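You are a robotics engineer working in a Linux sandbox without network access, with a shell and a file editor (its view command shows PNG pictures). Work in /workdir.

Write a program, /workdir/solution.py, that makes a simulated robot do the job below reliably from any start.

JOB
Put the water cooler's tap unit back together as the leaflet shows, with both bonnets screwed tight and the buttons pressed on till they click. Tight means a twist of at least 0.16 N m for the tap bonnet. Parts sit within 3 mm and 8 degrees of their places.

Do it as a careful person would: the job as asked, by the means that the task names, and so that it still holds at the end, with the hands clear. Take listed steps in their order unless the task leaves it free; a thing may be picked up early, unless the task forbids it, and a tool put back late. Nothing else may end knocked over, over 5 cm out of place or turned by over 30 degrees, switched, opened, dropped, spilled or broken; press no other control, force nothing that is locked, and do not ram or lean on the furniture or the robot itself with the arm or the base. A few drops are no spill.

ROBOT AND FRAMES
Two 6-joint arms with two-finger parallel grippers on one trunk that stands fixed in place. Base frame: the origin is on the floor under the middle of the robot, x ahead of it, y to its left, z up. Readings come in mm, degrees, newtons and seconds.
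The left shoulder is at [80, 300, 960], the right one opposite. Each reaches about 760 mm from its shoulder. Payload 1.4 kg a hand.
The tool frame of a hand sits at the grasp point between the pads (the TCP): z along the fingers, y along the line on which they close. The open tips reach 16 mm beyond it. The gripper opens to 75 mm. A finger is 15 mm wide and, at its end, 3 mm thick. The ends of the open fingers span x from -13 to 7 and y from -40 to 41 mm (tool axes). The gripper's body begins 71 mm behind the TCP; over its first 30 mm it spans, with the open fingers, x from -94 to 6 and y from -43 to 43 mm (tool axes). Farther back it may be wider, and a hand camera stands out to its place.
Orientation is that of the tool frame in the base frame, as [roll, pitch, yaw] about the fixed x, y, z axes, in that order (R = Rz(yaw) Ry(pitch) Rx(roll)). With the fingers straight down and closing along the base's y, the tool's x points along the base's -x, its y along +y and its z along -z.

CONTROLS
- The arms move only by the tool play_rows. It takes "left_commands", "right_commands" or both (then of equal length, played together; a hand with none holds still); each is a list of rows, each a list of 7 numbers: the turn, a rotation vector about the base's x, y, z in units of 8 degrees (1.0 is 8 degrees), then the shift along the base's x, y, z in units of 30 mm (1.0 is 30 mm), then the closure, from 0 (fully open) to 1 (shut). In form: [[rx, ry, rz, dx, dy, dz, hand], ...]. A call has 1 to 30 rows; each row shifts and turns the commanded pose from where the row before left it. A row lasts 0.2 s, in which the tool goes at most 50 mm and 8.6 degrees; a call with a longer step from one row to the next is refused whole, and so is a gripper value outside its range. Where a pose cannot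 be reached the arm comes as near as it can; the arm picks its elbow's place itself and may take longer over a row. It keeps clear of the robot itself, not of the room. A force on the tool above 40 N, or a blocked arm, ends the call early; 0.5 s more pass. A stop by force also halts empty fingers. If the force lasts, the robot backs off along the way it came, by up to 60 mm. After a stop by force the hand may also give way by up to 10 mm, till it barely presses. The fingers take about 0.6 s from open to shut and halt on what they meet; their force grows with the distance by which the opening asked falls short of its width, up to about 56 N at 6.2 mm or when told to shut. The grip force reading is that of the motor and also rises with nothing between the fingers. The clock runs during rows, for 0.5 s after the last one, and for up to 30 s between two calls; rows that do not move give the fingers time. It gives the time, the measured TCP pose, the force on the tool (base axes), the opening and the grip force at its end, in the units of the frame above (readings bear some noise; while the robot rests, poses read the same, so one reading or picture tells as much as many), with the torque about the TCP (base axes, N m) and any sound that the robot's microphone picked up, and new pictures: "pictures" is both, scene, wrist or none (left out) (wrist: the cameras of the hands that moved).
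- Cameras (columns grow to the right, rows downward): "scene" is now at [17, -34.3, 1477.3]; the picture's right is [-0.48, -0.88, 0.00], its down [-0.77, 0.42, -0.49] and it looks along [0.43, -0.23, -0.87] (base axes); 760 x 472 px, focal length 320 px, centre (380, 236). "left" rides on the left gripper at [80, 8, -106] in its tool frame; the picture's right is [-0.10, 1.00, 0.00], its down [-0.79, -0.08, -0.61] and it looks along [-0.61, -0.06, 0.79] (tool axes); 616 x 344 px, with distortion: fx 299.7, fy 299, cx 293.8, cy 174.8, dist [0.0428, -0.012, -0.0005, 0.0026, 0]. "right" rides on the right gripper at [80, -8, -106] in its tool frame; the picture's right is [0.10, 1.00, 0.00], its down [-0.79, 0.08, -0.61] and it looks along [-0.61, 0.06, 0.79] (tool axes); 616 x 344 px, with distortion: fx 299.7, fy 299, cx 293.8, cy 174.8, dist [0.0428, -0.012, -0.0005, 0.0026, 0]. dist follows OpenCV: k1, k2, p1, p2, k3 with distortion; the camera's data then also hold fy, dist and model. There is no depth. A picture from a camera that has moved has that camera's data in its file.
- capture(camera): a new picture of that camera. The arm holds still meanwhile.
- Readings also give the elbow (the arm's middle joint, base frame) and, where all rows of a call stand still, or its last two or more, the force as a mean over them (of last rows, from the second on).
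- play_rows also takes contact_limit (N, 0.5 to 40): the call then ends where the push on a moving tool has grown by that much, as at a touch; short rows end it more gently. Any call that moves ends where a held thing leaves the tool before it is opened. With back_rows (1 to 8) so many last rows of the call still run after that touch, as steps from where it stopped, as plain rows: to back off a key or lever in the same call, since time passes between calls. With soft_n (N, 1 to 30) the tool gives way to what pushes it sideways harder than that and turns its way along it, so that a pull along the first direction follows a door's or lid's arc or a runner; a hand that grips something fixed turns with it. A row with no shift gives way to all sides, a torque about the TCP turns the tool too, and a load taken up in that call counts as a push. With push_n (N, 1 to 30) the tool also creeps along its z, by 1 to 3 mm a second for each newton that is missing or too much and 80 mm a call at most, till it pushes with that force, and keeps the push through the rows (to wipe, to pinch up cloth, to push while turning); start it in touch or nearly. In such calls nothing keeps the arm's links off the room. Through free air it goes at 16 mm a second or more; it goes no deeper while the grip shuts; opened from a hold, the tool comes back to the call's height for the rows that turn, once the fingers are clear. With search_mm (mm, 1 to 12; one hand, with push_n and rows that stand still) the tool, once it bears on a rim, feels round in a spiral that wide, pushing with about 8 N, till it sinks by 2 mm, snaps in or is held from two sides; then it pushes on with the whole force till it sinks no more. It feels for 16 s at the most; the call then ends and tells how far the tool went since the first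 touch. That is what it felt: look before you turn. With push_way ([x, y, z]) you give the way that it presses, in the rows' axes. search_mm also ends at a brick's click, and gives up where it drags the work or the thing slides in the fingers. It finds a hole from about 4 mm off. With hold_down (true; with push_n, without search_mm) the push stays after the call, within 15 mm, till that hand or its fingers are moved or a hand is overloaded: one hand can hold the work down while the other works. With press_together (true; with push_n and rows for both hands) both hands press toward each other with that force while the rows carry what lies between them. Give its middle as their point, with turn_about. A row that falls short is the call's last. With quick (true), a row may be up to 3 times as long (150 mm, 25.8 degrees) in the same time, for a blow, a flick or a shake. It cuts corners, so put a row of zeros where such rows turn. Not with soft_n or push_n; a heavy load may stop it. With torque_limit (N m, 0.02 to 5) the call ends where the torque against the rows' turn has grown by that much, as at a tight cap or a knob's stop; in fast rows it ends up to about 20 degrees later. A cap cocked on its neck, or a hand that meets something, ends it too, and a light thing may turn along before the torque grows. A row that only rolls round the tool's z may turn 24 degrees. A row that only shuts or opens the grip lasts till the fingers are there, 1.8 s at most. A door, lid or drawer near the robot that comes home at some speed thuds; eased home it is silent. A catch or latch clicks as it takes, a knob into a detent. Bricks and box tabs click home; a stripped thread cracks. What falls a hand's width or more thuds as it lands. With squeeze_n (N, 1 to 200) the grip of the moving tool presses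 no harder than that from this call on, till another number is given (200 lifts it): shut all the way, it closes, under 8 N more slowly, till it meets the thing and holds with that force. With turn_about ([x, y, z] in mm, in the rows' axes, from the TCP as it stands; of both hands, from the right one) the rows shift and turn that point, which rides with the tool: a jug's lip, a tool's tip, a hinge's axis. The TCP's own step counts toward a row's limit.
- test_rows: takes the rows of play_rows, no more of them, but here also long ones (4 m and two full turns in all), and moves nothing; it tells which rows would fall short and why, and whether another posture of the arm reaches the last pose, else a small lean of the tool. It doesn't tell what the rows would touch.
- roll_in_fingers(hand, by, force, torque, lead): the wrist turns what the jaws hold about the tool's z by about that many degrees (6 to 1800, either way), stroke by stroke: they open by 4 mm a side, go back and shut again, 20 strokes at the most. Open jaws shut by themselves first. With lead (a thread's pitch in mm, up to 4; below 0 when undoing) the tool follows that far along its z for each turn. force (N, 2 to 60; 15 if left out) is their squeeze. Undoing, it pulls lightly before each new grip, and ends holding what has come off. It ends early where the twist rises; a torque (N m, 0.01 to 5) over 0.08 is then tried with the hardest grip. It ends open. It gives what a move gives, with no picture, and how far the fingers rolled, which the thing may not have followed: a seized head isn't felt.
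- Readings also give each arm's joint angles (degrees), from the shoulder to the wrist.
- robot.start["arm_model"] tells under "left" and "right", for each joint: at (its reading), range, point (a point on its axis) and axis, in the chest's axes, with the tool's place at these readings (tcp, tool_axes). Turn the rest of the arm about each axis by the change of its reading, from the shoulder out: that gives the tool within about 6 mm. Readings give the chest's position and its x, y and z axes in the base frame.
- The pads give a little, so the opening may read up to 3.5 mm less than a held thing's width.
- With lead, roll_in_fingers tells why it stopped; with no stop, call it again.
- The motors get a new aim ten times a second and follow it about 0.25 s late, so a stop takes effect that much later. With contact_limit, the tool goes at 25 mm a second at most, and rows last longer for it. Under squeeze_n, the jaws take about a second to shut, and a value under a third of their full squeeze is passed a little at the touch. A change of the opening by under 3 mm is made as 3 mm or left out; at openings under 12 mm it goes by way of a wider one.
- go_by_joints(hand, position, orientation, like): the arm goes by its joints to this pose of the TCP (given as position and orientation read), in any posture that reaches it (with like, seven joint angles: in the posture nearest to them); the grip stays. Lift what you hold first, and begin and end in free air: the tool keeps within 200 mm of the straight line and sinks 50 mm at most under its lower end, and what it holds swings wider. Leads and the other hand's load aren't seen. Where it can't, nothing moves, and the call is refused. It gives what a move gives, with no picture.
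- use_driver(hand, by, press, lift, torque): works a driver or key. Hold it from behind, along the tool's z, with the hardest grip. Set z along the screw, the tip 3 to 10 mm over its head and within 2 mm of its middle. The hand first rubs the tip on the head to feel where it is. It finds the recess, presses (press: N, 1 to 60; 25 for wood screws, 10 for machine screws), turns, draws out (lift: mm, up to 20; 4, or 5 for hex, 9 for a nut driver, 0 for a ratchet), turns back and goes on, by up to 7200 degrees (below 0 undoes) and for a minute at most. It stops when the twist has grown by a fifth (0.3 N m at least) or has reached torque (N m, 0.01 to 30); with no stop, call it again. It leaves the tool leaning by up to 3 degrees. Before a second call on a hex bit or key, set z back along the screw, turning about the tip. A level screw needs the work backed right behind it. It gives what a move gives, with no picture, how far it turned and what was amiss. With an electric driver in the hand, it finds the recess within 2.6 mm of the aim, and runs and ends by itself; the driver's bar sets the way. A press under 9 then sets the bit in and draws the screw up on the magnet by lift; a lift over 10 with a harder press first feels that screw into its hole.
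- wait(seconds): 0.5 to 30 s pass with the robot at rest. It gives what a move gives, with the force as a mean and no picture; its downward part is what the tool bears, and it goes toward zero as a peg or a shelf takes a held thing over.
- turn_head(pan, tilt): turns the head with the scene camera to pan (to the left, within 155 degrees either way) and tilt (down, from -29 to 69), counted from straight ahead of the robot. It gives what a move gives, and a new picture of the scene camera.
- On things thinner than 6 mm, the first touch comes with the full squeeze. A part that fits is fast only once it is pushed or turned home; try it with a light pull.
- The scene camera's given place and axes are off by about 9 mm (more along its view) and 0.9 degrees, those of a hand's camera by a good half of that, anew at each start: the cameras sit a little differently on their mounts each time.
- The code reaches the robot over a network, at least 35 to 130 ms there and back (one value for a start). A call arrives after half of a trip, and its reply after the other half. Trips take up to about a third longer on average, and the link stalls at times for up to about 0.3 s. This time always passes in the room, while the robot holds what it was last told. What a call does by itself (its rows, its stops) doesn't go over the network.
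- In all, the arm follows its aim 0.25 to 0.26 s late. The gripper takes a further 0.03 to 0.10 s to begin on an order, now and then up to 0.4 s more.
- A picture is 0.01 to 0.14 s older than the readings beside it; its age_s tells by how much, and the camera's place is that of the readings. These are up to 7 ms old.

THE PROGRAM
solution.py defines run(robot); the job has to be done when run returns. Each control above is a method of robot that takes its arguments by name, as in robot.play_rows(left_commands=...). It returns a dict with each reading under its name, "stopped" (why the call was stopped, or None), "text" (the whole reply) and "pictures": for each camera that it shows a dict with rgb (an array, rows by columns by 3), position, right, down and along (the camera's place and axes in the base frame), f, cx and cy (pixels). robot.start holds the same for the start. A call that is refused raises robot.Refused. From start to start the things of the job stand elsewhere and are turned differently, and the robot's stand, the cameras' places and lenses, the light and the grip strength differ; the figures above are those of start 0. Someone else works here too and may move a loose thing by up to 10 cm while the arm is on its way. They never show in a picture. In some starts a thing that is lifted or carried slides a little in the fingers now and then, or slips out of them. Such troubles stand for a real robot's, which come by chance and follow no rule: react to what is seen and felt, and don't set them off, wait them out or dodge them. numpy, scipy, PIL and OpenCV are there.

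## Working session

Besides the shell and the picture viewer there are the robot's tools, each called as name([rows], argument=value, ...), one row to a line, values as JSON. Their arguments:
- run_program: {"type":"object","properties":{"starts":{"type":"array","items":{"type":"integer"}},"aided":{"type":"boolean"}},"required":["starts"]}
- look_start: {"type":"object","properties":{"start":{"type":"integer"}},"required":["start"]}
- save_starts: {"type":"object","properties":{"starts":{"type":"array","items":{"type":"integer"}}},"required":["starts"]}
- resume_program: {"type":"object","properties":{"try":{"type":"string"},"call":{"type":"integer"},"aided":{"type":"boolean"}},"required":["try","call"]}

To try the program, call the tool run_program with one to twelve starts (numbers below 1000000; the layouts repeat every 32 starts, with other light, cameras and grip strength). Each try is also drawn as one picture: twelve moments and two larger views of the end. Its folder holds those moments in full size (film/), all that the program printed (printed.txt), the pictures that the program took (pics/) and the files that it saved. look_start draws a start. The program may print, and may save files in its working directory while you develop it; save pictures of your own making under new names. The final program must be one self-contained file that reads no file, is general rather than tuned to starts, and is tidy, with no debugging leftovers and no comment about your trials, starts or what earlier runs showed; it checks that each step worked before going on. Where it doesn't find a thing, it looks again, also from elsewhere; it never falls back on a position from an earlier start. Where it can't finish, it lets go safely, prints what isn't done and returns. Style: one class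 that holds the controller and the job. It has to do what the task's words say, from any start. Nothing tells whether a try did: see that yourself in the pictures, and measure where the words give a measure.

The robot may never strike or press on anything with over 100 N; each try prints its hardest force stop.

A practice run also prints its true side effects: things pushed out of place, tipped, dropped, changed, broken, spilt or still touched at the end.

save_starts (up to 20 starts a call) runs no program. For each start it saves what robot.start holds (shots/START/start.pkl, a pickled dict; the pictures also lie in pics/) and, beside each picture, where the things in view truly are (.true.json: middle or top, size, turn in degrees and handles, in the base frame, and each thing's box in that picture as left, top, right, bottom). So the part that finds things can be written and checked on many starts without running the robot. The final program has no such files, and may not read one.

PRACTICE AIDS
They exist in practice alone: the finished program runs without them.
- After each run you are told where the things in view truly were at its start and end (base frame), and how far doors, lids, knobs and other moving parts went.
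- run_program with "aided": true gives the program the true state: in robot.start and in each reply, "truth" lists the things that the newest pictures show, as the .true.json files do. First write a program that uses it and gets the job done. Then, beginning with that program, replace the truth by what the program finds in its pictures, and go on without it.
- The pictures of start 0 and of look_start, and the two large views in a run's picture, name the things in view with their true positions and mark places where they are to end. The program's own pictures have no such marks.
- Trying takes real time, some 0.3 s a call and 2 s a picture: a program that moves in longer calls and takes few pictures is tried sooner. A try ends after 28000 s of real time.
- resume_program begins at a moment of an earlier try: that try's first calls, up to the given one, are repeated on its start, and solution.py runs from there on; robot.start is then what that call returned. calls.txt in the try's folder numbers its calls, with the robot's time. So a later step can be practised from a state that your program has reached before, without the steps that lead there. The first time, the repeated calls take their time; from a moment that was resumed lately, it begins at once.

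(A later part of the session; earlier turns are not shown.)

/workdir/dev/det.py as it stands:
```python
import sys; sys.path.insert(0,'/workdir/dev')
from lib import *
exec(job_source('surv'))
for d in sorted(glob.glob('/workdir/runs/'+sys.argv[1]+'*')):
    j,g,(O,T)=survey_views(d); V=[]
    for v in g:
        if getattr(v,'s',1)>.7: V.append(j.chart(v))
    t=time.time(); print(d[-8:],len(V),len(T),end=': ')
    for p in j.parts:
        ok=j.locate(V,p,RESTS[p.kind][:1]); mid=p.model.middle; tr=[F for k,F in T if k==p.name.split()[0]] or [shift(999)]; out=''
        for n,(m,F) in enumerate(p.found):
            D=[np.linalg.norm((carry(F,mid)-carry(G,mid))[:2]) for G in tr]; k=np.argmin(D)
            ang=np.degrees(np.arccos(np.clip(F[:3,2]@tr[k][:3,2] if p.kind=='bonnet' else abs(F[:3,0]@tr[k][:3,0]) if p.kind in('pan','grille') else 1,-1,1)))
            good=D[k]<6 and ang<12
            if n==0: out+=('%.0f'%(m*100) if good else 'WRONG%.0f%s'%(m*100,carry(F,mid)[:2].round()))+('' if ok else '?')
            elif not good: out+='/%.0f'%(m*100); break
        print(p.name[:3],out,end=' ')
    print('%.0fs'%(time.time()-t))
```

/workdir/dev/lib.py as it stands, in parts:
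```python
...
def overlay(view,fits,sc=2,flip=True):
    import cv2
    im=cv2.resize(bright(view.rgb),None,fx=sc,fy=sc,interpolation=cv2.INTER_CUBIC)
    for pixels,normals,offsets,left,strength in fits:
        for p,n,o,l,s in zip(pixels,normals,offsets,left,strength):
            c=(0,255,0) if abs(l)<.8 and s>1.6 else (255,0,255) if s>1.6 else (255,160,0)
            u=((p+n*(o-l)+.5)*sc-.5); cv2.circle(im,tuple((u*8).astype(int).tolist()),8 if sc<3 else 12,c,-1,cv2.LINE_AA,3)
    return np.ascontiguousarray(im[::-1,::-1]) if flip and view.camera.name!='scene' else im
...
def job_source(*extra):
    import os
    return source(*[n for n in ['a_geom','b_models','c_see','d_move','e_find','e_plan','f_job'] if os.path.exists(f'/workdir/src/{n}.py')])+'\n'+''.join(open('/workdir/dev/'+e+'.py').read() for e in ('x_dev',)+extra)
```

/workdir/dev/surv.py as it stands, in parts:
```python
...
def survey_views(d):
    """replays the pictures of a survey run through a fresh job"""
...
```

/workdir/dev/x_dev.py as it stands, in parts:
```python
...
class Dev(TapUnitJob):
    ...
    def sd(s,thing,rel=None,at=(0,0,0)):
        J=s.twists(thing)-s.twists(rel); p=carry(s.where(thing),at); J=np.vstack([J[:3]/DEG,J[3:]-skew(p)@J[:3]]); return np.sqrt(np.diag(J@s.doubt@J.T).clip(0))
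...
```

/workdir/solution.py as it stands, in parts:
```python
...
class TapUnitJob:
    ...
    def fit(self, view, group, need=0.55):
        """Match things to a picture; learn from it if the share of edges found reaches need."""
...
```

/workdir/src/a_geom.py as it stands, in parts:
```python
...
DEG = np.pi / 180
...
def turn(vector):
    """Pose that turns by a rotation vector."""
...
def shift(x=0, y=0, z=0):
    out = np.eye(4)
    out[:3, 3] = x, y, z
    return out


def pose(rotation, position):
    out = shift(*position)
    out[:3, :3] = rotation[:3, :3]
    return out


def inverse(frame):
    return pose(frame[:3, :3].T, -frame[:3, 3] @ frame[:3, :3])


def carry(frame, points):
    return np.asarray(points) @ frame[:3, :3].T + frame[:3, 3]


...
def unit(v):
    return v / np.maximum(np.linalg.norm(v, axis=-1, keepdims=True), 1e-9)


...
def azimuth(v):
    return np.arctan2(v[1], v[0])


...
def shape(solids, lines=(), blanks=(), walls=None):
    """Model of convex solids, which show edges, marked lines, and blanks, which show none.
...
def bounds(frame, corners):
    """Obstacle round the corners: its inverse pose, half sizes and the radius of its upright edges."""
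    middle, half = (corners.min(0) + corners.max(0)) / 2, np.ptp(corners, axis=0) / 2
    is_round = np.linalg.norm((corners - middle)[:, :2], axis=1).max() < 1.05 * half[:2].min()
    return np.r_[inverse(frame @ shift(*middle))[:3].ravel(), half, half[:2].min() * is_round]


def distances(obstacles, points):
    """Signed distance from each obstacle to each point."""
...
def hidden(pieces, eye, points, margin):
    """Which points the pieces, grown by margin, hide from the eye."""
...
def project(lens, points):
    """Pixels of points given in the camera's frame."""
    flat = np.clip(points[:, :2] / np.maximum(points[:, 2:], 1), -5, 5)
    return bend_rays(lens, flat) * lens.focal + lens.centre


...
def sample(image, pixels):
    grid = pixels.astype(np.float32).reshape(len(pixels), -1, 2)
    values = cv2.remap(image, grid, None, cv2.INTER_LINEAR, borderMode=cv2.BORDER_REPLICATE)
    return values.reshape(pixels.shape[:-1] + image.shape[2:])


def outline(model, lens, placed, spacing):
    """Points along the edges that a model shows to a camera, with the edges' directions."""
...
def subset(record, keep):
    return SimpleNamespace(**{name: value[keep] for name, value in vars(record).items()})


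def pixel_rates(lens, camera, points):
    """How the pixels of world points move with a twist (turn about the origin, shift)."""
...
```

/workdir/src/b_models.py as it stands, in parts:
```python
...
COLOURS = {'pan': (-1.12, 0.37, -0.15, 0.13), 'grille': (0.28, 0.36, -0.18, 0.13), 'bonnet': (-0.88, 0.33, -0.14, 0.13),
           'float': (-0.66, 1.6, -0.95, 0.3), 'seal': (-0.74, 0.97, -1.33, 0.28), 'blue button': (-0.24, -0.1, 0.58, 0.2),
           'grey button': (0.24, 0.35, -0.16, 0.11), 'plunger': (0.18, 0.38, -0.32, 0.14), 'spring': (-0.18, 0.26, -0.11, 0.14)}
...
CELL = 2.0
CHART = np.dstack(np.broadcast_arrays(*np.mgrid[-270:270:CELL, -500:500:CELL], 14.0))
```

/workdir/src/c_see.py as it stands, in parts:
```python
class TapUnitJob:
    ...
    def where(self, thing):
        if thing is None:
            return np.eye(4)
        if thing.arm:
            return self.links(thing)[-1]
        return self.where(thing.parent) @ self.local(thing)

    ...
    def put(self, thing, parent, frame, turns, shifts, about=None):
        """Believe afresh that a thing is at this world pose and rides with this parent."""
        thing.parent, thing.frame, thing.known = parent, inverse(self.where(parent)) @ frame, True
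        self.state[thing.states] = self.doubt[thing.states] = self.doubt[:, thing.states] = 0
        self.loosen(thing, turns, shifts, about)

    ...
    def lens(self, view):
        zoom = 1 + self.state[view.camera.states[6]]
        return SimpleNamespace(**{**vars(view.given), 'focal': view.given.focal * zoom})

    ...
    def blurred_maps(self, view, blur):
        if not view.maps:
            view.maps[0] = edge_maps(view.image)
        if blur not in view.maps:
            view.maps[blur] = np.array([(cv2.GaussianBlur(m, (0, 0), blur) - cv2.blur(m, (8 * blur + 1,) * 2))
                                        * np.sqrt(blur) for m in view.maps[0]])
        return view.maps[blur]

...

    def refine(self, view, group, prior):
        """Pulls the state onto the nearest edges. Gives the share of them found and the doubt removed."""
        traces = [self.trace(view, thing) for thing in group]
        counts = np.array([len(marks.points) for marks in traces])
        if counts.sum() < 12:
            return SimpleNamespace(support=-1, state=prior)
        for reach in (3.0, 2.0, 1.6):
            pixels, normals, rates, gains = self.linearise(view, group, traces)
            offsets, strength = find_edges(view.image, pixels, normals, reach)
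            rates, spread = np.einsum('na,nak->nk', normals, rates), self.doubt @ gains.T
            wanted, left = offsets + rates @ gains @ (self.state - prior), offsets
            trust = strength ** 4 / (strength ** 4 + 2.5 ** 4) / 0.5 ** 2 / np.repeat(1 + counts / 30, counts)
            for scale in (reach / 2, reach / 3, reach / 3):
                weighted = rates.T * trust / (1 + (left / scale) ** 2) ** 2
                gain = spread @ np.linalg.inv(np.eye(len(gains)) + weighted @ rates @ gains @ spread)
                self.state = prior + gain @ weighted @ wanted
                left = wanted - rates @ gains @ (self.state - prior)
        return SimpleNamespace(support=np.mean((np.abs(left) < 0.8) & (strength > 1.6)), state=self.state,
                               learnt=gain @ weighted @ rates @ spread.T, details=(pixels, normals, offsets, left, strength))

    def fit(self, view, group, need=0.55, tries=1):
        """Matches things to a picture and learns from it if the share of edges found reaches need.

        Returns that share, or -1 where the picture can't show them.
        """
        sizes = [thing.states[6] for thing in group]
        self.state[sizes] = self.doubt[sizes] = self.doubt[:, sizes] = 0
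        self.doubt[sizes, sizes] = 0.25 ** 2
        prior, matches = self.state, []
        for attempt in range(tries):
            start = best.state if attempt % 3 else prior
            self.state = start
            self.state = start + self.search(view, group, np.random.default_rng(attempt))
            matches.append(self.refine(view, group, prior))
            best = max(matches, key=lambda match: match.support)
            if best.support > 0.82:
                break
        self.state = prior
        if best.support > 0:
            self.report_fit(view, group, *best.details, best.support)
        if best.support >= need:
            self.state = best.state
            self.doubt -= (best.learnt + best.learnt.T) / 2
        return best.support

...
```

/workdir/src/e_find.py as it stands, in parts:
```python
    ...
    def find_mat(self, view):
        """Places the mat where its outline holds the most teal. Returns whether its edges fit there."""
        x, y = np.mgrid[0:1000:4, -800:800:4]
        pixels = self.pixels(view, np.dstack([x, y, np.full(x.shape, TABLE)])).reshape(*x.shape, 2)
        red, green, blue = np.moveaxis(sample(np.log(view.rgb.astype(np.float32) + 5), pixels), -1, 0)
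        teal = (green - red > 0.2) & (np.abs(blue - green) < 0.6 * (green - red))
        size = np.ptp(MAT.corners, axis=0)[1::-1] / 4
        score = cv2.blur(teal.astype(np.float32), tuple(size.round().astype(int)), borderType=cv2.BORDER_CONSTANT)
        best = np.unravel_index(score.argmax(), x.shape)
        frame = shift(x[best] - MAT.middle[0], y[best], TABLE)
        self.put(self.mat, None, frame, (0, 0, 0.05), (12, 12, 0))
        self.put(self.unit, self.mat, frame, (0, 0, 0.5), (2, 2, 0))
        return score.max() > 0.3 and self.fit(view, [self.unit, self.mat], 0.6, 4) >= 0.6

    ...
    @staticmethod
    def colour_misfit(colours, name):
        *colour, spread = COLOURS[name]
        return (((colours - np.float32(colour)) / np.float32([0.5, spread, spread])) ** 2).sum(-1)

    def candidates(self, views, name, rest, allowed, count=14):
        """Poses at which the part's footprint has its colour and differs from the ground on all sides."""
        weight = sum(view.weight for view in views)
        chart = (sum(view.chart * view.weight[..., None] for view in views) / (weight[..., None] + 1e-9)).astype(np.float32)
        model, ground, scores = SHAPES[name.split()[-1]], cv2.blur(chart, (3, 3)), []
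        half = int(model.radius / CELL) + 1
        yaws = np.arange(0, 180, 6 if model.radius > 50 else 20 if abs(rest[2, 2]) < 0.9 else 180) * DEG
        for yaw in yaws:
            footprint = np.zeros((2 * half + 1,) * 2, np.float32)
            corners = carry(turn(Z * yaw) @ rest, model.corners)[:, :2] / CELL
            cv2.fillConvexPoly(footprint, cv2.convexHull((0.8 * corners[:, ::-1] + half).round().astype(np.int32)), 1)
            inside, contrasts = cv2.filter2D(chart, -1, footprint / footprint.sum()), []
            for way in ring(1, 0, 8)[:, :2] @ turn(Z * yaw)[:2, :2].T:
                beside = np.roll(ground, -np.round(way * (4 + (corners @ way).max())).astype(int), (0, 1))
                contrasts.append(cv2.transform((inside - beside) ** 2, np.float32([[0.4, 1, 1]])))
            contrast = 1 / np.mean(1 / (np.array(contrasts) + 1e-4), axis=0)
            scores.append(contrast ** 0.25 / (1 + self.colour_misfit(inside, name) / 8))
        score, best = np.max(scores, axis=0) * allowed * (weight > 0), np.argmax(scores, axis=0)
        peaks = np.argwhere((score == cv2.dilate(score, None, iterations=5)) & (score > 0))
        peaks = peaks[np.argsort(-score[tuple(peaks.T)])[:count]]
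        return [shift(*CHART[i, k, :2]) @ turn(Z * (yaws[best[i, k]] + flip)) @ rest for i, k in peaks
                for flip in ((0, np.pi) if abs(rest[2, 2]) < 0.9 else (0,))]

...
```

```bash
cd /workdir && export OMP_NUM_THREADS=1 OPENBLAS_NUM_THREADS=1; python3 - <<'E'
s=open('src/e_find.py').read()
a=s.index("    def candidates(")
s=s[:a]+'''    def candidates(self, views, part, rest, allowed):
        """Poses at which the part's footprint has its colour and stands out from what is round it."""
        weight = sum(view.weight for view in views)
        chart = (sum(view.chart * view.weight[..., None] for view in views) / (weight[..., None] + 1e-9)).astype(np.float32)
        half, lying = int(part.model.radius / CELL) + 6, abs(rest[2, 2]) < 0.9
        yaws = np.arange(0, 180, 6 if part.model.radius > 50 else 20 if lying else 180) * DEG
        scores, seen = [], (weight > 0).astype(np.float32)
        for yaw in yaws:
            footprint = np.zeros((2 * half + 1,) * 2, np.float32)
            corners = carry(turn(Z * yaw) @ rest, part.model.corners)[:, 1::-1] / CELL + half
            cv2.fillConvexPoly(footprint, cv2.convexHull(corners.round().astype(np.int32)), 1)
            kernels = cv2.erode(footprint, None), cv2.dilate(footprint, None, iterations=5) - cv2.dilate(footprint, None)
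            inside, around = (cv2.filter2D(chart, -1, k) / (cv2.filter2D(seen, -1, k)[..., None] + 1) for k in kernels)
            contrast = np.linalg.norm((inside - around) * np.float32([0.6, 1, 1]), axis=2)
            scores.append(np.sqrt(contrast) / (1 + self.colour_misfit(inside, part) / 8))
        score, best = np.max(scores, axis=0) * allowed * seen, np.argmax(scores, axis=0)
        peaks = np.argwhere((score == cv2.dilate(score, None, iterations=5)) & (score > 0))
        peaks = peaks[np.argsort(-score[tuple(peaks.T)])[:12]]
        return [shift(*CHART[i, k, :2]) @ turn(Z * (yaws[best[i, k]] + flip)) @ rest
                for i, k in peaks for flip in (0, np.pi)[:1 + lying]]

    def verify(self, views, part, frame, stages=((2.0, 3, 2), (0.7, 3, 1))):
        """Slides a pose to where the part's edges fit all pictures best. Gives its merit and that pose.

        Each stage has a stride, a number of strides to either side and a blur.
        """
        model = part.model
        inner = np.vstack([0.55 * piece.corners + 0.45 * piece.middle for piece in model.pieces])
        turns = (-1, -0.5, 0, 0.5, 1) if abs(frame[2, 2]) < 0.9 or model.radius > 50 else (0,)
        for stride, count, blur in stages:
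            middle, span = carry(frame, model.middle), range(-count, count + 1)
            steps = np.array(list(product(turns, span, span))) * [3 / model.radius, 1, 1] * stride
            merits, total, misfit, cell = np.zeros(len(steps)), 0.15, 0, chart_cell(middle)
            for view in sorted(views, key=lambda view: -view.weight[cell])[:5]:
                weight, placed = np.sqrt(view.weight[cell]), view.back @ frame
                if not weight:
                    break
                marks = outline(model, view.lens, placed, max(2, model.radius / 10))
                marks = subset(marks, ~hidden(model.walls, inverse(placed)[:3, 3], marks.points, -0.25))
                pixels, ahead = (project(view.lens, carry(placed, marks.points + k * marks.way)) for k in (0, 0.1))
                bins = np.round(azimuth((ahead - pixels).T) * 8 / np.pi + 4).astype(int) % 8
                rates = pixel_rates(view.lens, shift(*-middle) @ inverse(view.back), carry(frame, marks.points) - middle)
                spots = (pixels + 0.5 + (rates[..., 2:5] @ steps.T).transpose(2, 0, 1)).astype(int).clip(0, view.lens.size - 1)
                merits += weight * self.blurred_maps(view, blur)[bins, spots[..., 1], spots[..., 0]].mean(1)
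                colour = np.median(sample(view.colours, project(view.lens, carry(placed, inner))), axis=0)
                misfit += weight * min(self.colour_misfit(colour, part), 12)
                total += weight
            yaw, dx, dy = steps[merits.argmax()]
            frame = shift(*middle + [dx, dy, 0]) @ turn(Z * yaw) @ shift(*-middle) @ frame
        return merits.max() / (total + misfit / 8), frame

    def locate(self, views, part, rests, near=None):
        """Looks for a part in charted pictures, where no other known thing is. Returns whether it is there."""
        part.known, mat, coarse = False, self.where(self.mat), CHART[::2, ::2]
        taken = np.array([bounds(inverse(mat) @ self.where(thing), piece.corners)
                          for thing in self.things if thing.known for piece in thing.model.pieces])
        allowed = distances(taken, coarse.reshape(-1, 3)).min(0).reshape(coarse.shape[:2]) > 5
        if near is not None:
            allowed &= np.linalg.norm((carry(mat, coarse) - near)[..., :2], axis=2) < 150
        allowed = allowed.repeat(2, 0).repeat(2, 1)
        frames = [frame for rest in rests for frame in self.candidates(views, part, rest, allowed)]
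        found, need = [self.verify(views, part, frame) for frame in frames], 0.035 if part.model.radius > 50 else 0.06
        if max((merit for merit, _ in found), default=0) < 1.6 * need and part.model.radius < 30:
            tiles = CHART[8::17, 8::17][cv2.dilate(allowed.astype(np.uint8), None, iterations=8)[8::17, 8::17] > 0]
            rough = [self.verify(views, part, shift(x, y) @ rests[0], ((2.5, 7, 2),))[1] for x, y, _ in tiles]
            found += [self.verify(views, part, frame, ((0.8, 3, 1),)) for frame in rough]
        found = [match for match in found if allowed[chart_cell(carry(match[1], part.model.middle))]]
        part.found = sorted(found, key=lambda match: -match[0])
        merit, frame = max(found, key=lambda match: match[0], default=(0, None))
        if merit > need:
            self.put(part, self.mat, mat @ frame, (0, 0, 3), (1.5, 1.5, 0.3), carry(frame, part.model.middle))
        return part.known
'''
s=s.replace("""    def colour_misfit(colours, name):
        *colour, spread = COLOURS[name]""","""    def colour_misfit(colours, part):
        *colour, spread = COLOURS[part.name]""")
open('src/e_find.py','w').write(s)
open('src/b_models.py','a').write('''

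def chart_cell(point):
    return tuple(((point - CHART[0, 0])[:2] / CELL).astype(int).clip(0, np.array(CHART.shape[:2]) - 1))
''')
E
python3 dev/det.py 022
cat > /tmp/t1.py <<'E'
import sys; sys.path.insert(0,'/workdir/dev')
from lib import *
exec(job_source('surv'))
ims=[]
j,g,(O,T)=survey_views('/workdir/runs/022_start7')
for i,v in enumerate(g):
    print([f[-1] for f in v.fits],j.state[v.camera.states]*[57,57,57,1,1,1,100],j.where(j.mat)[:3,3]-O[:3,3],j.state[j.unit.states]*[57,57,57,1,1,1,1])
    if i<2: ims.append(overlay(v,[f[:5] for f in v.fits],2))
    else: break
cv2.imwrite('/tmp/a.png',np.vstack([ims[0][150:650,100:1332],ims[1]])[...,::-1])
E
rm -f /tmp/a.png; python3 /tmp/t1.py
```

```text
2_start0 11 13: blu 18/2 sea 18/4 sea 12/4 flo 15/3 gri 6/2 pan 11/5 bon 11/8 bon WRONG6[ 50. 151.]?/6 plu 15/4 plu 14/4 gre 11/5 spr 14/3 spr 14/3 12s
_start10 11 13: blu 17/2 sea 15/5 sea 14/5 flo 15/4 gri 5/2 pan 7/3 bon 14/13 bon WRONG13[-181. -334.]/2 plu 14/2 plu 9/4 gre 11/4 spr 12/3 spr 9/5 11s
_start18 11 13: blu 16/2 sea 17/4 sea 17/4 flo 13/4 gri 5/2 pan 10/3 bon 15/12 bon 10/8 plu 17/2 plu 14/2 gre 14/4 spr 15/3 spr 9/6 9s
_start26 11 13: blu 15/1 sea 18/4 sea 14/4 flo 15/1 gri 6/1 pan 7/2 bon 14/12 bon 11/9 plu 18/4 plu 18/4 gre 10/4 spr 13/4 spr 12/4 8s
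_start29 11 13: blu 12/3 sea 11/5 sea 11/5 flo 15/1 gri 5/3 pan 6/4 bon 13/9 bon 9/9 plu 17/2 plu 9/7 gre 12/9 spr 16/3 spr 14/3 15s
_start31 10 13: blu 20/3 sea 17/4 sea 15/4 flo 10/1 gri 4/2 pan 9/5 bon 13/10 bon 11/10 plu 17/3 plu 7/5 gre 13/3 spr 15/3 spr 15/3 9s
2_start4 11 13: blu 14/3 sea 17/5 sea 14/5 flo 14/5 gri 6/2 pan 11/5 bon 15/12 bon 12/8 plu 17/1 plu 14/1 gre 11/7 spr 13/3 spr 15/5 12s
2_start7 11 13: blu WRONG9[-80. 247.]/9 sea 14/6 sea WRONG6[ -89. -365.]?/6 flo 10/3 gri 7/2 pan 4/3 bon 8/4 bon WRONG4[ 142. -254.]?/3 plu 13/4 plu WRONG4[  29. -260.]?/4 gre 14/3 spr 16/4 spr WRONG5[  25. -237.]?/5 23s
['unit:0.83'] [-0.83  0.29  0.82 -1.43 -3.01 10.26  0.35] [1.17 7.78 0.  ] [ 0.    0.    0.04 -1.27 -0.15  0.   -0.02]
['fing:0.97', 'unit:0.70'] [ 0.03 -0.01  0.05 -0.13  0.26  1.7   0.04] [1.17 7.78 0.  ] [ 0.    0.    0.04 -1.27 -0.15  0.    0.  ]
['fing:0.97', 'unit:0.72'] [ 0.07 -0.02  0.08 -0.1   0.39  1.62  0.07] [1.17 7.78 0.  ] [ 0.    0.    0.04 -1.27 -0.15  0.    0.  ]
```

View /tmp/a.png

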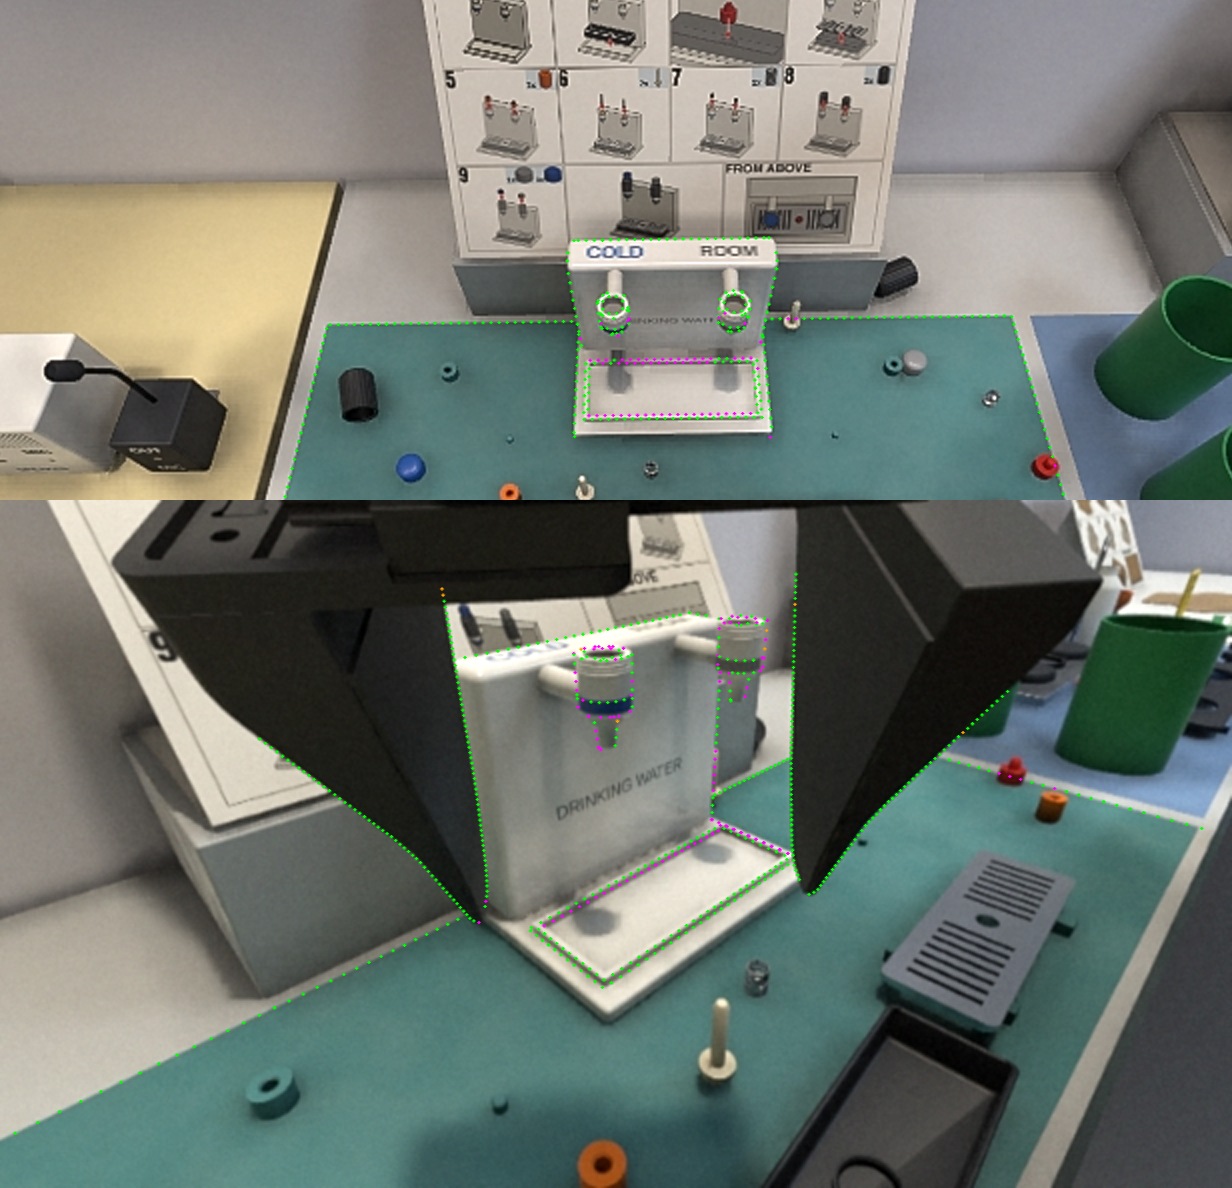

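```bash
cd /workdir && export OMP_NUM_THREADS=1 OPENBLAS_NUM_THREADS=1; python3 - <<'E'
s=open('src/c_see.py').read()
s=s.replace("def refine(self, view, group, prior):","def refine(self, view, group, prior, reaches):").replace("for reach in (3.0, 2.0, 1.6):","for reach in reaches:")
s=s.replace("self.refine(view, group, prior))","self.refine(view, group, prior, (6, 5, 4, 3, 3, 2, 1.6)[0 if attempt % 2 else 4:]))")
open('src/c_see.py','w').write(s)
s=open('src/e_find.py').read().replace("self.put(self.unit, self.mat, frame, (0, 0, 0.5), (2, 2, 0))","self.put(self.unit, self.mat, frame, (0, 0, 0.1), (0.4, 0.4, 0))"); open('src/e_find.py','w').write(s)
E
cat > /tmp/t1.py <<'E'
import sys; sys.path.insert(0,'/workdir/dev')
from lib import *
exec(job_source('surv'))
rng0=np.random.default_rng
for seed in (0,100,200):
  np.random.default_rng=lambda a:rng0(a+seed)
  for d in sorted(glob.glob('/workdir/runs/022_*')):
    t=time.time(); j,g,(O,T)=survey_views(d); S=[]
    for v in g:
        S.append(getattr(v,'s',0))
        if len(S)==1: sd=j.sd(j.mat)[3:5]; e=(j.where(j.mat)[:3,3]-O[:3,3])[:2]
    print(d[-8:],np.array(S[1:]),'%.1fs'%(time.time()-t),e,sd,(j.where(j.mat)[:3,3]-O[:3,3])[:2])
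E
python3 /tmp/t1.py
```

```text
2_start0 [0.87 0.97 0.92 0.89 0.89 0.84 0.95 0.96 0.96 0.89] 2.1s [ 6.38 16.67] [6.93 6.57] [0.52 1.71]
_start10 [0.83 0.88 0.96 0.97 0.86 0.84 0.9  0.98 0.97 0.87] 1.9s [-6.36  1.66] [6.86 6.32] [-1.39 -0.49]
_start18 [0.9  0.95 0.94 0.95 0.86 0.87 0.98 0.99 0.99 0.91] 1.8s [12.72 -9.31] [6.89 6.45] [ 0.38 -0.49]
_start26 [0.85 0.83 0.97 0.94 0.88 0.85 0.95 0.99 0.93 0.87] 1.7s [-3.85  1.46] [6.87 6.31] [-1.41  0.4 ]
_start29 [0.87 0.83 0.86 0.81 0.91 0.85 0.88 0.96 0.97 0.87] 2.2s [ 9.05 -6.8 ] [6.85 6.38] [ 0.8  -0.49]
_start31 [0.92 0.96 0.92 0.95 0.9  0.88 0.9  0.96 0.21 0.9 ] 2.4s [-16.75   1.56] [6.82 6.4 ] [-1.04  0.98]
2_start4 [0.9  0.94 0.97 0.94 0.94 0.86 0.91 0.96 0.98 0.97] 1.8s [-2.89  7.63] [6.89 6.49] [-0.53  0.36]
2_start7 [0.85 0.84 0.84 0.97 0.9  0.85 0.94 0.99 0.97 0.9 ] 1.9s [-1.17  7.46] [6.82 6.29] [-0.08 -0.06]
2_start0 [0.86 0.96 0.92 0.9  0.88 0.84 0.95 0.96 0.96 0.9 ] 1.8s [ 6.32 16.24] [6.93 6.6 ] [0.54 1.67]
_start10 [0.84 0.95 0.95 0.97 0.88 0.84 0.91 0.99 0.96 0.87] 2.1s [-6.13  1.9 ] [6.88 6.32] [-1.25 -0.67]
_start18 [0.9  0.94 0.94 0.96 0.85 0.88 0.98 0.99 0.96 0.91] 2.0s [12.7  -9.23] [6.9  6.45] [ 0.44 -0.49]
_start26 [0.86 0.86 0.98 0.94 0.86 0.86 0.91 0.98 0.94 0.87] 1.9s [-3.84  1.43] [6.86 6.31] [-1.39  0.21]
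_start29 [0.86 0.83 0.85 0.82 0.91 0.85 0.89 0.96 0.95 0.87] 2.1s [ 8.99 -6.81] [6.85 6.36] [ 0.79 -0.45]
_start31 [0.91 0.96 0.89 0.95 0.9  0.88 0.9  0.96 0.23 0.9 ] 2.9s [-16.75   2.15] [6.82 6.42] [-1.03  1.  ]
2_start4 [0.9  0.94 0.97 0.94 0.94 0.86 0.91 0.96 0.97 0.98] 2.0s [-2.89  8.07] [6.89 6.51] [-0.53  0.37]
2_start7 [0.84 0.82 0.84 0.95 0.89 0.83 0.95 0.99 0.98 0.89] 2.0s [-1.34  7.5 ] [6.82 6.28] [-0.07 -0.09]
2_start0 [0.86 0.97 0.91 0.9  0.9  0.85 0.96 0.96 0.96 0.9 ] 2.0s [ 6.33 16.32] [6.93 6.61] [0.52 1.71]
_start10 [0.83 0.95 0.95 0.97 0.87 0.85 0.9  0.98 0.98 0.87] 1.9s [-6.12  1.9 ] [6.88 6.31] [-1.23 -0.65]
_start18 [0.9  0.95 0.94 0.96 0.85 0.9  0.98 0.99 0.98 0.92] 2.0s [ 12.55 -10.31] [6.89 6.53] [ 0.4  -0.53]
_start26 [0.87 0.82 0.98 0.94 0.87 0.85 0.91 0.99 0.94 0.87] 2.1s [-4.01  1.37] [6.86 6.32] [-0.8   0.76]
_start29 [0.87 0.83 0.86 0.81 0.91 0.84 0.88 0.96 0.97 0.87] 2.5s [ 9.07 -6.28] [6.84 6.4 ] [ 0.83 -0.45]
_start31 [0.92 0.96 0.92 0.97 0.9  0.88 0.9  0.94 0.21 0.89] 2.6s [7.12 0.47] [6.79 6.39] [0.42 1.11]
2_start4 [0.9  0.93 0.97 0.94 0.94 0.86 0.91 0.96 0.98 0.98] 1.8s [-2.92  7.34] [6.9  6.51] [-0.55  0.34]
2_start7 [0.86 0.83 0.84 0.97 0.88 0.84 0.95 0.99 0.97 0.89] 1.8s [-1.2   7.42] [6.82 6.28] [-0.1  -0.08]
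```

```bash
cd /workdir
for r in $(ls runs | grep -E '^0(0[7-9]|1[0-8])_'); do echo "=== $r"; awk '/^def run\(robot\)/{f=1} f' runs/$r/solution.py | cut -c1-260; done | head -150
```

```text
=== 007_start3
def run(robot):
    b=B(robot); b.quiet=True
    h='left'; a=b.arm[h]
    b.goj('right',[250,-420,1000],toolR(0,10))
    b.goj(h,[480,100,960],toolR(-25,35))
    def show(tag):
        qm,_=a.ik(*b.pose(h),b.q(h),it=60); qc,_=a.ik(*b.cmd[h],b.q(h))
        print(tag,'t',b.last['time_s'],'pos',b.pose(h)[0],'err',b.pose(h)[0]-b.cmd[h][0],'jerr',qm-qc,'F',b.last[h+'_force'])
    show('arr')
    for i in range(3):
        b.keep(robot.wait(seconds=2)); show('wait')
    for ax in range(3):
        for sg in (1,-1):
            for i in range(7):
                d=np.zeros(3); d[ax]=sg*1.0; b.rel(h,d); show(f'ax{ax} {sg}')
    for ax in range(3):
        for sg in (1,-1):
            d=np.zeros(3); d[ax]=sg*20.0; b.rel(h,d,n=4); show(f'big ax{ax} {sg}')
    for c in (0,.2,.4,.5,.6,.7,.8,.9,1):
        b.grip[h]=c; b.rel(h,[0,0,0],n=3,pictures='wrist',tag='open'); print(c,b.last[h+'_opening'],b.last[h+'_finger_force'],b.last['time_s'])
    b.grip[h]=.5
    b.goj(h,[300,350,1000],toolR(0,20))
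    b.grip['right']=.6
    for R_ in (toolR(0,20,0),toolR(60,20,0),toolR(60,20,100),toolR(60,20,-100),toolR(0,60,0)):
        b.goj('right',[380,-130,900],R_)
        b.grip[h]=0
        p,R=b.pose('right'); c=p+R@[-20,0,-100]
        for a_,t,d in((-90,50,330),(-70,35,340)):
            b.look('left',c,d,toolR(a_,t),v=-0.12,tag='gripper')
        b.keep(robot.capture(camera='scene'),'scene')
        b.goj(h,[330,300,1000],toolR(-50,40))
    b.save()
=== 008_start3
def run(robot):
    h='left'; base=np.array([60,300,960.]); log=[]
    rd=lambda r: pose(Rotation.from_euler('xyz',r[h+'_orientation'],degrees=True).as_matrix(),r[h+'_position'])
    S=SimpleNamespace(cmd=rd(robot.start),g=0.)
    def play(qs,tag,**k):
        rows=[]
        for q in qs:
            T=forward(base,q)[-1]; rows.append([*map(float,rotation_vector(T@S.cmd.T[:4,:4] if 0 else pose(T[:3,:3]@S.cmd[:3,:3].T,[0,0,0]))/DEG/8),*map(float,(T-S.cmd)[:3,3]/30),S.g]); S.cmd=T
        r=robot.play_rows(left_commands=rows,**k); log.append((tag,qs[-1],backward(base,rd(r)),r)); return r
    def goto(q,tag='go',n=None,**k):
        q0=backward(base,S.cmd); n=n or int(np.abs(q-q0).max()/(3.5*DEG))+1
        return play([q0+(q-q0)*(i+1)/n for i in range(n)],tag,**k)
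    q=backward(base,pose(tool_axes(-20*DEG,40*DEG),[450,150,1000])); goto(q)
    for step,n in((.15,18),(-.15,24),(.15,18),(-.05,8),(-.5,5),(-.05,10)):
        for i in range(n): q=q+step*DEG; goto(q,f's{step}')
    for k in range(4): r=robot.wait(seconds=1); log.append(('wait',q,backward(base,rd(r)),r))
    rng=np.random.default_rng(1)
    for k in range(16):
        q=q+rng.choice([-1,1],6)*rng.uniform(2,4,6)*DEG*[1,.7,.7,1,1,1]; goto(q,'rand',n=[1,3,6,12][k%4])
        r=robot.wait(seconds=.5); log.append(('wait',q,backward(base,rd(r)),r))
    db=np.array([.35,.9,.8,.5,.45,.4])*DEG
    for k in range(6):
        q=q+rng.choice([-1,1],6)*rng.uniform(2,3,6)*DEG*[1,.7,.7,1,1,1]; goto(q,'rand',n=3)
        play([q+db*a*(-1)**i for i,a in enumerate(np.linspace(1.8,.6,12))]+[q],'dither')
    S.g=1.

    spot=np.array([470,200.,0])
    goto(backward(base,pose(tool_axes(-13*DEG,25*DEG),spot+[0,0,900])))
    for z in (800,770,760,755,750,745,740,735,730,725,720,715,710,700,710,720,730,740,750,760,800):
        r=goto(backward(base,pose(tool_axes(-13*DEG,25*DEG),spot+[0,0,z])),f'z{z}',n=3); r=robot.wait(seconds=.5); log.append((f'w{z}',log[-1][1],backward(base,rd(r)),r))
    pickle.dump(log,open('log.pkl','wb'))
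=== 008_start8
def run(robot):
    h='left'; base=np.array([60,300,960.]); log=[]
    rd=lambda r: pose(Rotation.from_euler('xyz',r[h+'_orientation'],degrees=True).as_matrix(),r[h+'_position'])
    S=SimpleNamespace(cmd=rd(robot.start),g=0.)
    def play(qs,tag,**k):
        rows=[]
        for q in qs:
            T=forward(base,q)[-1]; rows.append([*map(float,rotation_vector(T@S.cmd.T[:4,:4] if 0 else pose(T[:3,:3]@S.cmd[:3,:3].T,[0,0,0]))/DEG/8),*map(float,(T-S.cmd)[:3,3]/30),S.g]); S.cmd=T
        r=robot.play_rows(left_commands=rows,**k); log.append((tag,qs[-1],backward(base,rd(r)),r)); return r
    def goto(q,tag='go',n=None,**k):
        q0=backward(base,S.cmd); n=n or int(np.abs(q-q0).max()/(3.5*DEG))+1
        return play([q0+(q-q0)*(i+1)/n for i in range(n)],tag,**k)
    q=backward(base,pose(tool_axes(-20*DEG,40*DEG),[450,150,1000])); goto(q)
    for step,n in((.15,18),(-.15,24),(.15,18),(-.05,8),(-.5,5),(-.05,10)):
        for i in range(n): q=q+step*DEG; goto(q,f's{step}')
    for k in range(4): r=robot.wait(seconds=1); log.append(('wait',q,backward(base,rd(r)),r))
    rng=np.random.default_rng(1)
    for k in range(16):
        q=q+rng.choice([-1,1],6)*rng.uniform(2,4,6)*DEG*[1,.7,.7,1,1,1]; goto(q,'rand',n=[1,3,6,12][k%4])
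        r=robot.wait(seconds=.5); log.append(('wait',q,backward(base,rd(r)),r))
    db=np.array([.35,.9,.8,.5,.45,.4])*DEG
    for k in range(6):
        q=q+rng.choice([-1,1],6)*rng.uniform(2,3,6)*DEG*[1,.7,.7,1,1,1]; goto(q,'rand',n=3)
        play([q+db*a*(-1)**i for i,a in enumerate(np.linspace(1.8,.6,12))]+[q],'dither')
    S.g=1.

    spot=np.array([470,200.,0])
    goto(backward(base,pose(tool_axes(-13*DEG,25*DEG),spot+[0,0,900])))
    for z in (800,770,760,755,750,745,740,735,730,725,720,715,710,700,710,720,730,740,750,760,800):
        r=goto(backward(base,pose(tool_axes(-13*DEG,25*DEG),spot+[0,0,z])),f'z{z}',n=3); r=robot.wait(seconds=.5); log.append((f'w{z}',log[-1][1],backward(base,rd(r)),r))
    pickle.dump(log,open('log.pkl','wb'))
=== 009_start8
def run(robot):
    j=TapUnitJob(); j.robot=robot; j.set_up_beliefs(robot.start); j.set_up_motion(robot.start)
    T={t['name']:t for t in robot.start['truth']}; g=T['drip grille']['centre']; O=shift(g[0]+175-16.5,g[1]+105,740)
    j.unit=j.add_thing('unit',UNIT,None,O,[0,0,1*DEG,1,1,0,0]); j.mat=j.add_thing('mat',MAT,None,O,[0,0,.1*DEG,1,1,0,0])
    rng=np.random.default_rng(0); t0=time.time()
    for h in j.hands:
        print(j.travel(h,pose(tool_axes(h.side*40*DEG,10*DEG),[280,h.side*480,1040])))
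    for h in j.hands:
        for k in range(10):
            p=carry(O,[-40,h.side*52,250]) if k%2 else carry(O,[-120,h.side*200,120]); p=p+rng.uniform(-15,15,3)
            G=pose(tool_axes(azimuth(p-h.base),(50 if k%2 else 35)*DEG),p)
            if not j.travel(h,G): print('no way'); continue
            print(h.name,k,'arrive',j.miss(h,G,(0,0,10))*[57,57,57,1,1,1])
            for dz,al in((-10,(1,1,1.5,.7,.7,1.5)),(-18,(1.5,1.5,2,.4,.4,1)),(-24,(2,2,2,.4,.4,1))):
                G2=shift(z=dz)@G; out=[]
                for i in range(6):
                    j.nudge(h,G2,(0,0,10),al); m=j.miss(h,G2,(0,0,10))*[57,57,57,1,1,1]; out.append(m[3:])
                    if np.abs(m/al).max()<1: break
                print('     ',dz,len(out),*out,m[:3])
            print('      sag',h.sag/DEG,'fr',h.friction/DEG)
        j.travel(h,pose(tool_axes(h.side*40*DEG,10*DEG),[280,h.side*480,1040]))
    print('real',time.time()-t0)
=== 010_start3
def run(robot):
    j=Dev(); j.robot=Wrap(robot); j.set_up_beliefs(robot.start); j.set_up_motion(robot.start)
    T={t['name']:t for t in robot.start['truth']}; g=T['drip grille']['centre']; O=shift(g[0]+175-16.5,g[1]+105,740)
    j.unit=j.add_thing('unit',UNIT,None,O,[0,0,1*DEG,1,1,0,0]); j.mat=j.add_thing('mat',MAT,None,O,[0,0,.1*DEG,1,1,0,0])
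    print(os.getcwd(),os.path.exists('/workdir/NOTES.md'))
    for h in j.hands:
        print(j.travel(h,pose(tool_axes(h.side*40*DEG,10*DEG),[280,h.side*480,1040])))
    L,R=j.hands
    for h in j.hands:
        for lean,sw in((10,0),(35,20),(35,-20)):
            for f,q,ray in j.viewpoints(h,carry(O,[0,0,90]),380,[lean],[sw]):
                if j.travel(h,f):
                    v=j.look(h.camera); print(j.fit(v,h.fingers),j.fit(v,[j.unit,j.mat]))
        j.travel(h,pose(tool_axes(h.side*40*DEG,10*DEG),[280,h.side*480,1040]))
    for opening in (75,14):
      j.set_opening(R,opening)
      for head,lean,roll in((0,60,0),(0,60,90),(0,60,-90),(70,85,0)):
        G=pose(tool_axes(head*DEG,lean*DEG,roll*DEG),[450,-130,1000])
        if not j.travel(R,G): print('no R',head,lean,roll); continue
        c=carry(j.where(R),[-30,0,-70]); ob=j.obstacles(L); pts=j.hand_points(75); best=[]
        for f,q,ray in j.viewpoints(L,c,270,range(-10,91,10),range(-60,61,10)):
            if j.clearance(L,q,pts,ob)>30: best.append((ray,f))
        A=j.where(R)[:3,:3]
        used=[]
        for want in (A[:,1],-A[:,1],A[:,0],-A[:,0],-A[:,2]):
            ray,f=max(best,key=lambda b:b[0]@want)
            if ray@want>.85 and j.travel(L,f):
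                j.note='%d %d %d'%(head,lean,roll); v=j.look(L.camera); print(j.note,ray@A,j.fit(v,[R.body]+R.fingers,need=2))
        j.travel(L,pose(tool_axes(40*DEG,10*DEG),[280,480,1040]))
```

```bash
cd /workdir && for r in $(ls runs | grep -E '^01[3-7]_'); do echo "=== $r"; awk '/^def run\(robot\)/{f=1} f' runs/$r/solution.py | cut -c1-230; done | tail -72; echo; tail -32 runs/016*/printed.txt | cut -c1-200
```

```text
            twist(j,m,-12,4,3); show(j,h,'turn',goal_of(j,m,0),foot())
        both(j,m)
        j.set_opening(h,48); show(j,h,'open',goal_of(j,m,0),foot()); j.put(part,j.unit,j.where(part),1,(.5,.5,2)); h.held=None; both(j,m); j.checkpoint('first')
    except Exception: traceback.print_exc(file=sys.stdout)
    j.flush(0)
=== 014_start8
def run(robot):
    j=thaw(robot,'013','on'); m=j.move; h=m.hand; part=m.part
    try:
        foot=lambda:j.local(part)[:3,3]
        j.follow(h,[j.true_joints(h)]*2,learn=0); j.glide(h,goal_of(j,m,14)); both(j,m)
        j.settle(h,goal_of(j,m,13),foot(),(1,1,8,.4,.4,1.5),4); both(j,m); j.settle(h,goal_of(j,m,13),foot(),(1,1,8,.4,.4,1.5),4)
        down(j,m,(8,5,2)); both(j,m); j.park(j.other(h))
        twist(j,m,20,4,2); show(j,h,'back',goal_of(j,m,0),foot())
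        hold=inverse(j.local(part)); total=0; z=None
        for stroke in range(14):
            for k in range(4):
                ok=twist(j,m,-20,2,2*(stroke==0),torque_limit=.2); show(j,h,'turn')
                if not ok: break
            if stroke==0: j.put(part,j.unit,j.where(j.unit)@shift(0,TAP_SPACING,175),.5,(.3,.3,2)); h.held=None
            j.set_opening(h,48); j.loosen(part,0,(0,0,1)); j.loosen(j.unit,(0,0,.3),(.3,.3,0)); print(stroke,j.study(h,[part]),*in_unit(j,part)[:4],'unit',j.where(j.unit)[:2,3],azimuth(j.where(j.unit)[:3,0])/DEG)
            if not ok: break
            G=lambda a:j.where(j.unit)@shift(0,TAP_SPACING,j.local(part)[2,3])@turn(Z*a*DEG)@hold
            now=azimuth((inverse(j.where(j.unit))@j.where(h)@inverse(hold))[:3,0])/DEG
            j.follow(h,[backward(h.base,G(a)) for a in np.linspace(now,60,14)[1:]]); j.study(h,[part]); j.settle(h,G(60),PAD,(2,2,5,1,1,1.5),3); show(j,h,'ready',G(60))
            j.checkpoint('s%d'%stroke); j.set_opening(h,0)
    except Exception: traceback.print_exc(file=sys.stdout)
    j.flush(0)
=== 015_start8
def run(robot):
    j=thaw(robot,'014','s12'); j.robot.n=376; j.take_reply({**j.robot.wait(seconds=.5)}); m=j.move; h=m.hand; part=m.part
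    try:
        h.command=j.tool_reading(h,j.reply); j.set_opening(h,0); a0=None
        for k in range(22):
            j.robot.play_rows(right_commands=[[0,0,-.7/8,0,0,0,1],[0]*6+[1],[0]*6+[1]],turn_about=[float(v) for v in carry(j.where(h),[0,0,7])-j.where(h)[:3,3]]); r=j.take_reply(j.robot.last)
            a=azimuth(j.where(h)[:3,2])/DEG; a0=a0 or a; F=np.array(r['right_mean force']); T=np.array(r['right_torque'])
            print(k,'%.2f'%(a-a0),F,T,'axis %.2f'%(T[2]+np.cross(-7e-3*j.where(h)[:3,2],F)[2]))
        j.robot.capture(camera='scene')
    except Exception: traceback.print_exc(file=sys.stdout)
    j.flush(0)
=== 016_start8
def run(robot):
    j=thaw(robot,'014','s12'); j.robot.n=376; j.take_reply({**j.robot.wait(seconds=.5)}); m=j.move; h=m.hand; part=m.part
    try:
        h.command=j.tool_reading(h,j.reply); j.set_opening(h,0); a0=None
        axis=shift(*carry(j.where(h),[0,0,7])); start=j.where(h); err=j.joint_error(h)
        for k in list(range(0,44,2))+list(range(40,20,-2)):
            q=backward(h.base,axis@turn(-Z*k*DEG)@inverse(axis)@start); bend=joint_twists(forward(h.base,q),axis[:3,3])[3:].T@(-Z*9)/STIFFNESS
            j.play(h,[q-err+h.sag+bend]*3); r=j.reply
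            a=azimuth(j.where(h)[:3,2])/DEG; a0=a0 or a; F=np.array(r['right_mean force'] if 'right_mean force' in r else r['right_force']); T=np.array(r['right_torque'])
            print(k,'%.2f'%(a-a0),F,T,'axis %.2f'%(T[2]+np.cross(-7e-3*j.where(h)[:3,2],F)[2]),[t['yaw'] for t in j.robot.truth if 'unit' in t['name'] or 'bonnet' in t['name']] if k%8==0 else '')
            if k%8==0: j.robot.capture(camera='scene'); print([(t['name'],t['yaw']) for t in j.robot.truth if 'tap unit'==t['name'][-8:] or 'bonnet' in t['name'] and t['centre'][2]>800])
    except Exception: traceback.print_exc(file=sys.stdout)
    j.flush(0)
=== 017_start8
def run(robot):
    j=thaw(robot,'014','s12'); j.robot.n=376; j.take_reply({**j.robot.wait(seconds=.5)}); m=j.move; h=m.hand; part=m.part
    try:
        h.command=j.tool_reading(h,j.reply); j.set_opening(h,55)
        if h.held: j.put(part,j.unit,j.where(j.unit)@shift(0,52.1,169),(.5,.5,.5),(.3,.3,1)); h.held=None
        else: j.put(part,j.unit,j.where(j.unit)@shift(0,52.1,169),(.5,.5,.5),(.3,.3,1))
        j.glide(h,shift(*60*j.way_out(j.where(h)))@j.where(h)); j.loosen(j.unit,(0,0,1),(1,1,0)); j.study(h,[part])
        m=fetch(j,'button',1); j.checkpoint('btook'); h=m.hand
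        hover(j,m); j.checkpoint('babove')
        down(j,m,[11,8,6]); both(j,m)
        down(j,m,[4,2]); both(j,m)
        j.checkpoint('bon')
        for f in (6,10,14):
            r=j.press(h,-Z*f,j.local(m.part)[:3,3]); show(j,h,'press %d'%f,goal_of(j,m,0),j.local(m.part)[:3,3]); print(j.sounds, j.reply['text'][-300:] if f==6 else ''); both(j,m)
        print(j.reply.keys())
    except Exception: traceback.print_exc(file=sys.stdout)
    j.flush(0)

14 -13.24 [-1.11 -3.08  6.87] [ 0.29 -0.09  0.41] axis 0.43 
16 -14.85 [-1.5  -3.13  7.05] [ 0.23 -0.05  0.32] axis 0.34 [-101.0, -113.0, -83.0, -90.0]
[('tap bonnet', -118.0), ('cooler tap unit', -88.0)]
18 -16.65 [-1.82 -2.95  7.07] [ 0.22 -0.14  0.45] axis 0.47 
20 -18.25 [-2.02 -2.43  6.99] [ 0.22 -0.18  0.44] axis 0.46 
22 -20.06 [-1.87 -2.32  6.8 ] [ 0.31 -0.2   0.5 ] axis 0.52 
24 -21.76 [-1.77 -2.84  7.23] [0.24 0.04 0.45] axis 0.47 [-101.0, -118.0, -88.0, -90.0]
[('tap bonnet', -124.0), ('cooler tap unit', -94.0)]
26 -23.76 [-2.11 -2.42  6.99] [ 0.13 -0.23  0.55] axis 0.57 
28 -24.86 [-2.79 -2.16  6.28] [ 0.31 -0.15  0.46] axis 0.48 
30 -26.47 [-2.47 -1.21  6.07] [0.47 0.29 0.36] axis 0.37 
32 -27.37 [-1.58 -0.82  6.92] [0.35 0.26 0.21] axis 0.22 [-101.0, -124.0, -94.0, -90.0]
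[('tap bonnet', -129.0), ('cooler tap unit', -99.0)]
34 -26.77 [1.79 4.   3.85] [ 0.14  0.07 -0.06] axis -0.09 
36 -27.47 [-0.4 -0.4  5.4] [ 0.08 -0.3   0.68] axis 0.68 
38 -25.90 [2.4 2.1 0.9] [ 0.7  -0.2   0.47] axis 0.45 
40 -25.95 [3.4 5.2 0.4] [ 0.82 -0.25  0.2 ] axis 0.16 [-101.0, -129.0, -99.0, -90.0]
[('tap bonnet', -128.0), ('cooler tap unit', -98.0)]
42 -25.99 [ 4.3  6.3 -4.4] [ 0.68 -0.07  0.21] axis 0.16 
40 -26.44 [ 3.   3.4 -8.6] [ 0.63 -0.13  0.41] axis 0.38 [-101.0, -128.0, -98.0, -90.0]
[('tap bonnet', -128.0), ('cooler tap unit', -98.0)]
38 -27.08 [  3.1   4.1 -10.5] [0.75 0.   0.46] axis 0.42 
36 -33.53 [ 1.   0.4 -7.4] [ 0.79 -0.23  0.16] axis 0.15 
34 -34.56 [-2.8 -3.7  5.5] [ 0.27 -0.21 -0.08] axis -0.05 
32 -30.84 [-5.49 -3.64 14.86] [-0.24  0.07 -0.17] axis -0.13 [-101.0, -128.0, -98.0, -90.0]
[('tap bonnet', -136.0), ('cooler tap unit', -106.0)]
30 -29.21 [-4.29 -4.49 14.96] [-0.44 -0.2  -0.23] axis -0.19 
28 -27.89 [-3.96 -4.07 14.54] [-0.44 -0.27 -0.26] axis -0.22 
26 -26.39 [-3.14 -2.91 13.83] [-0.42 -0.25 -0.22] axis -0.19 
24 -24.69 [-3.5  -2.34 13.69] [-0.46 -0.2  -0.29] axis -0.27 [-101.0, -136.0, -106.0, -90.0]
[('tap bonnet', -129.0), ('cooler tap unit', -106.0)]
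22 -22.89 [-3.   -2.82 13.97] [-0.4  -0.21 -0.22] axis -0.19 
```

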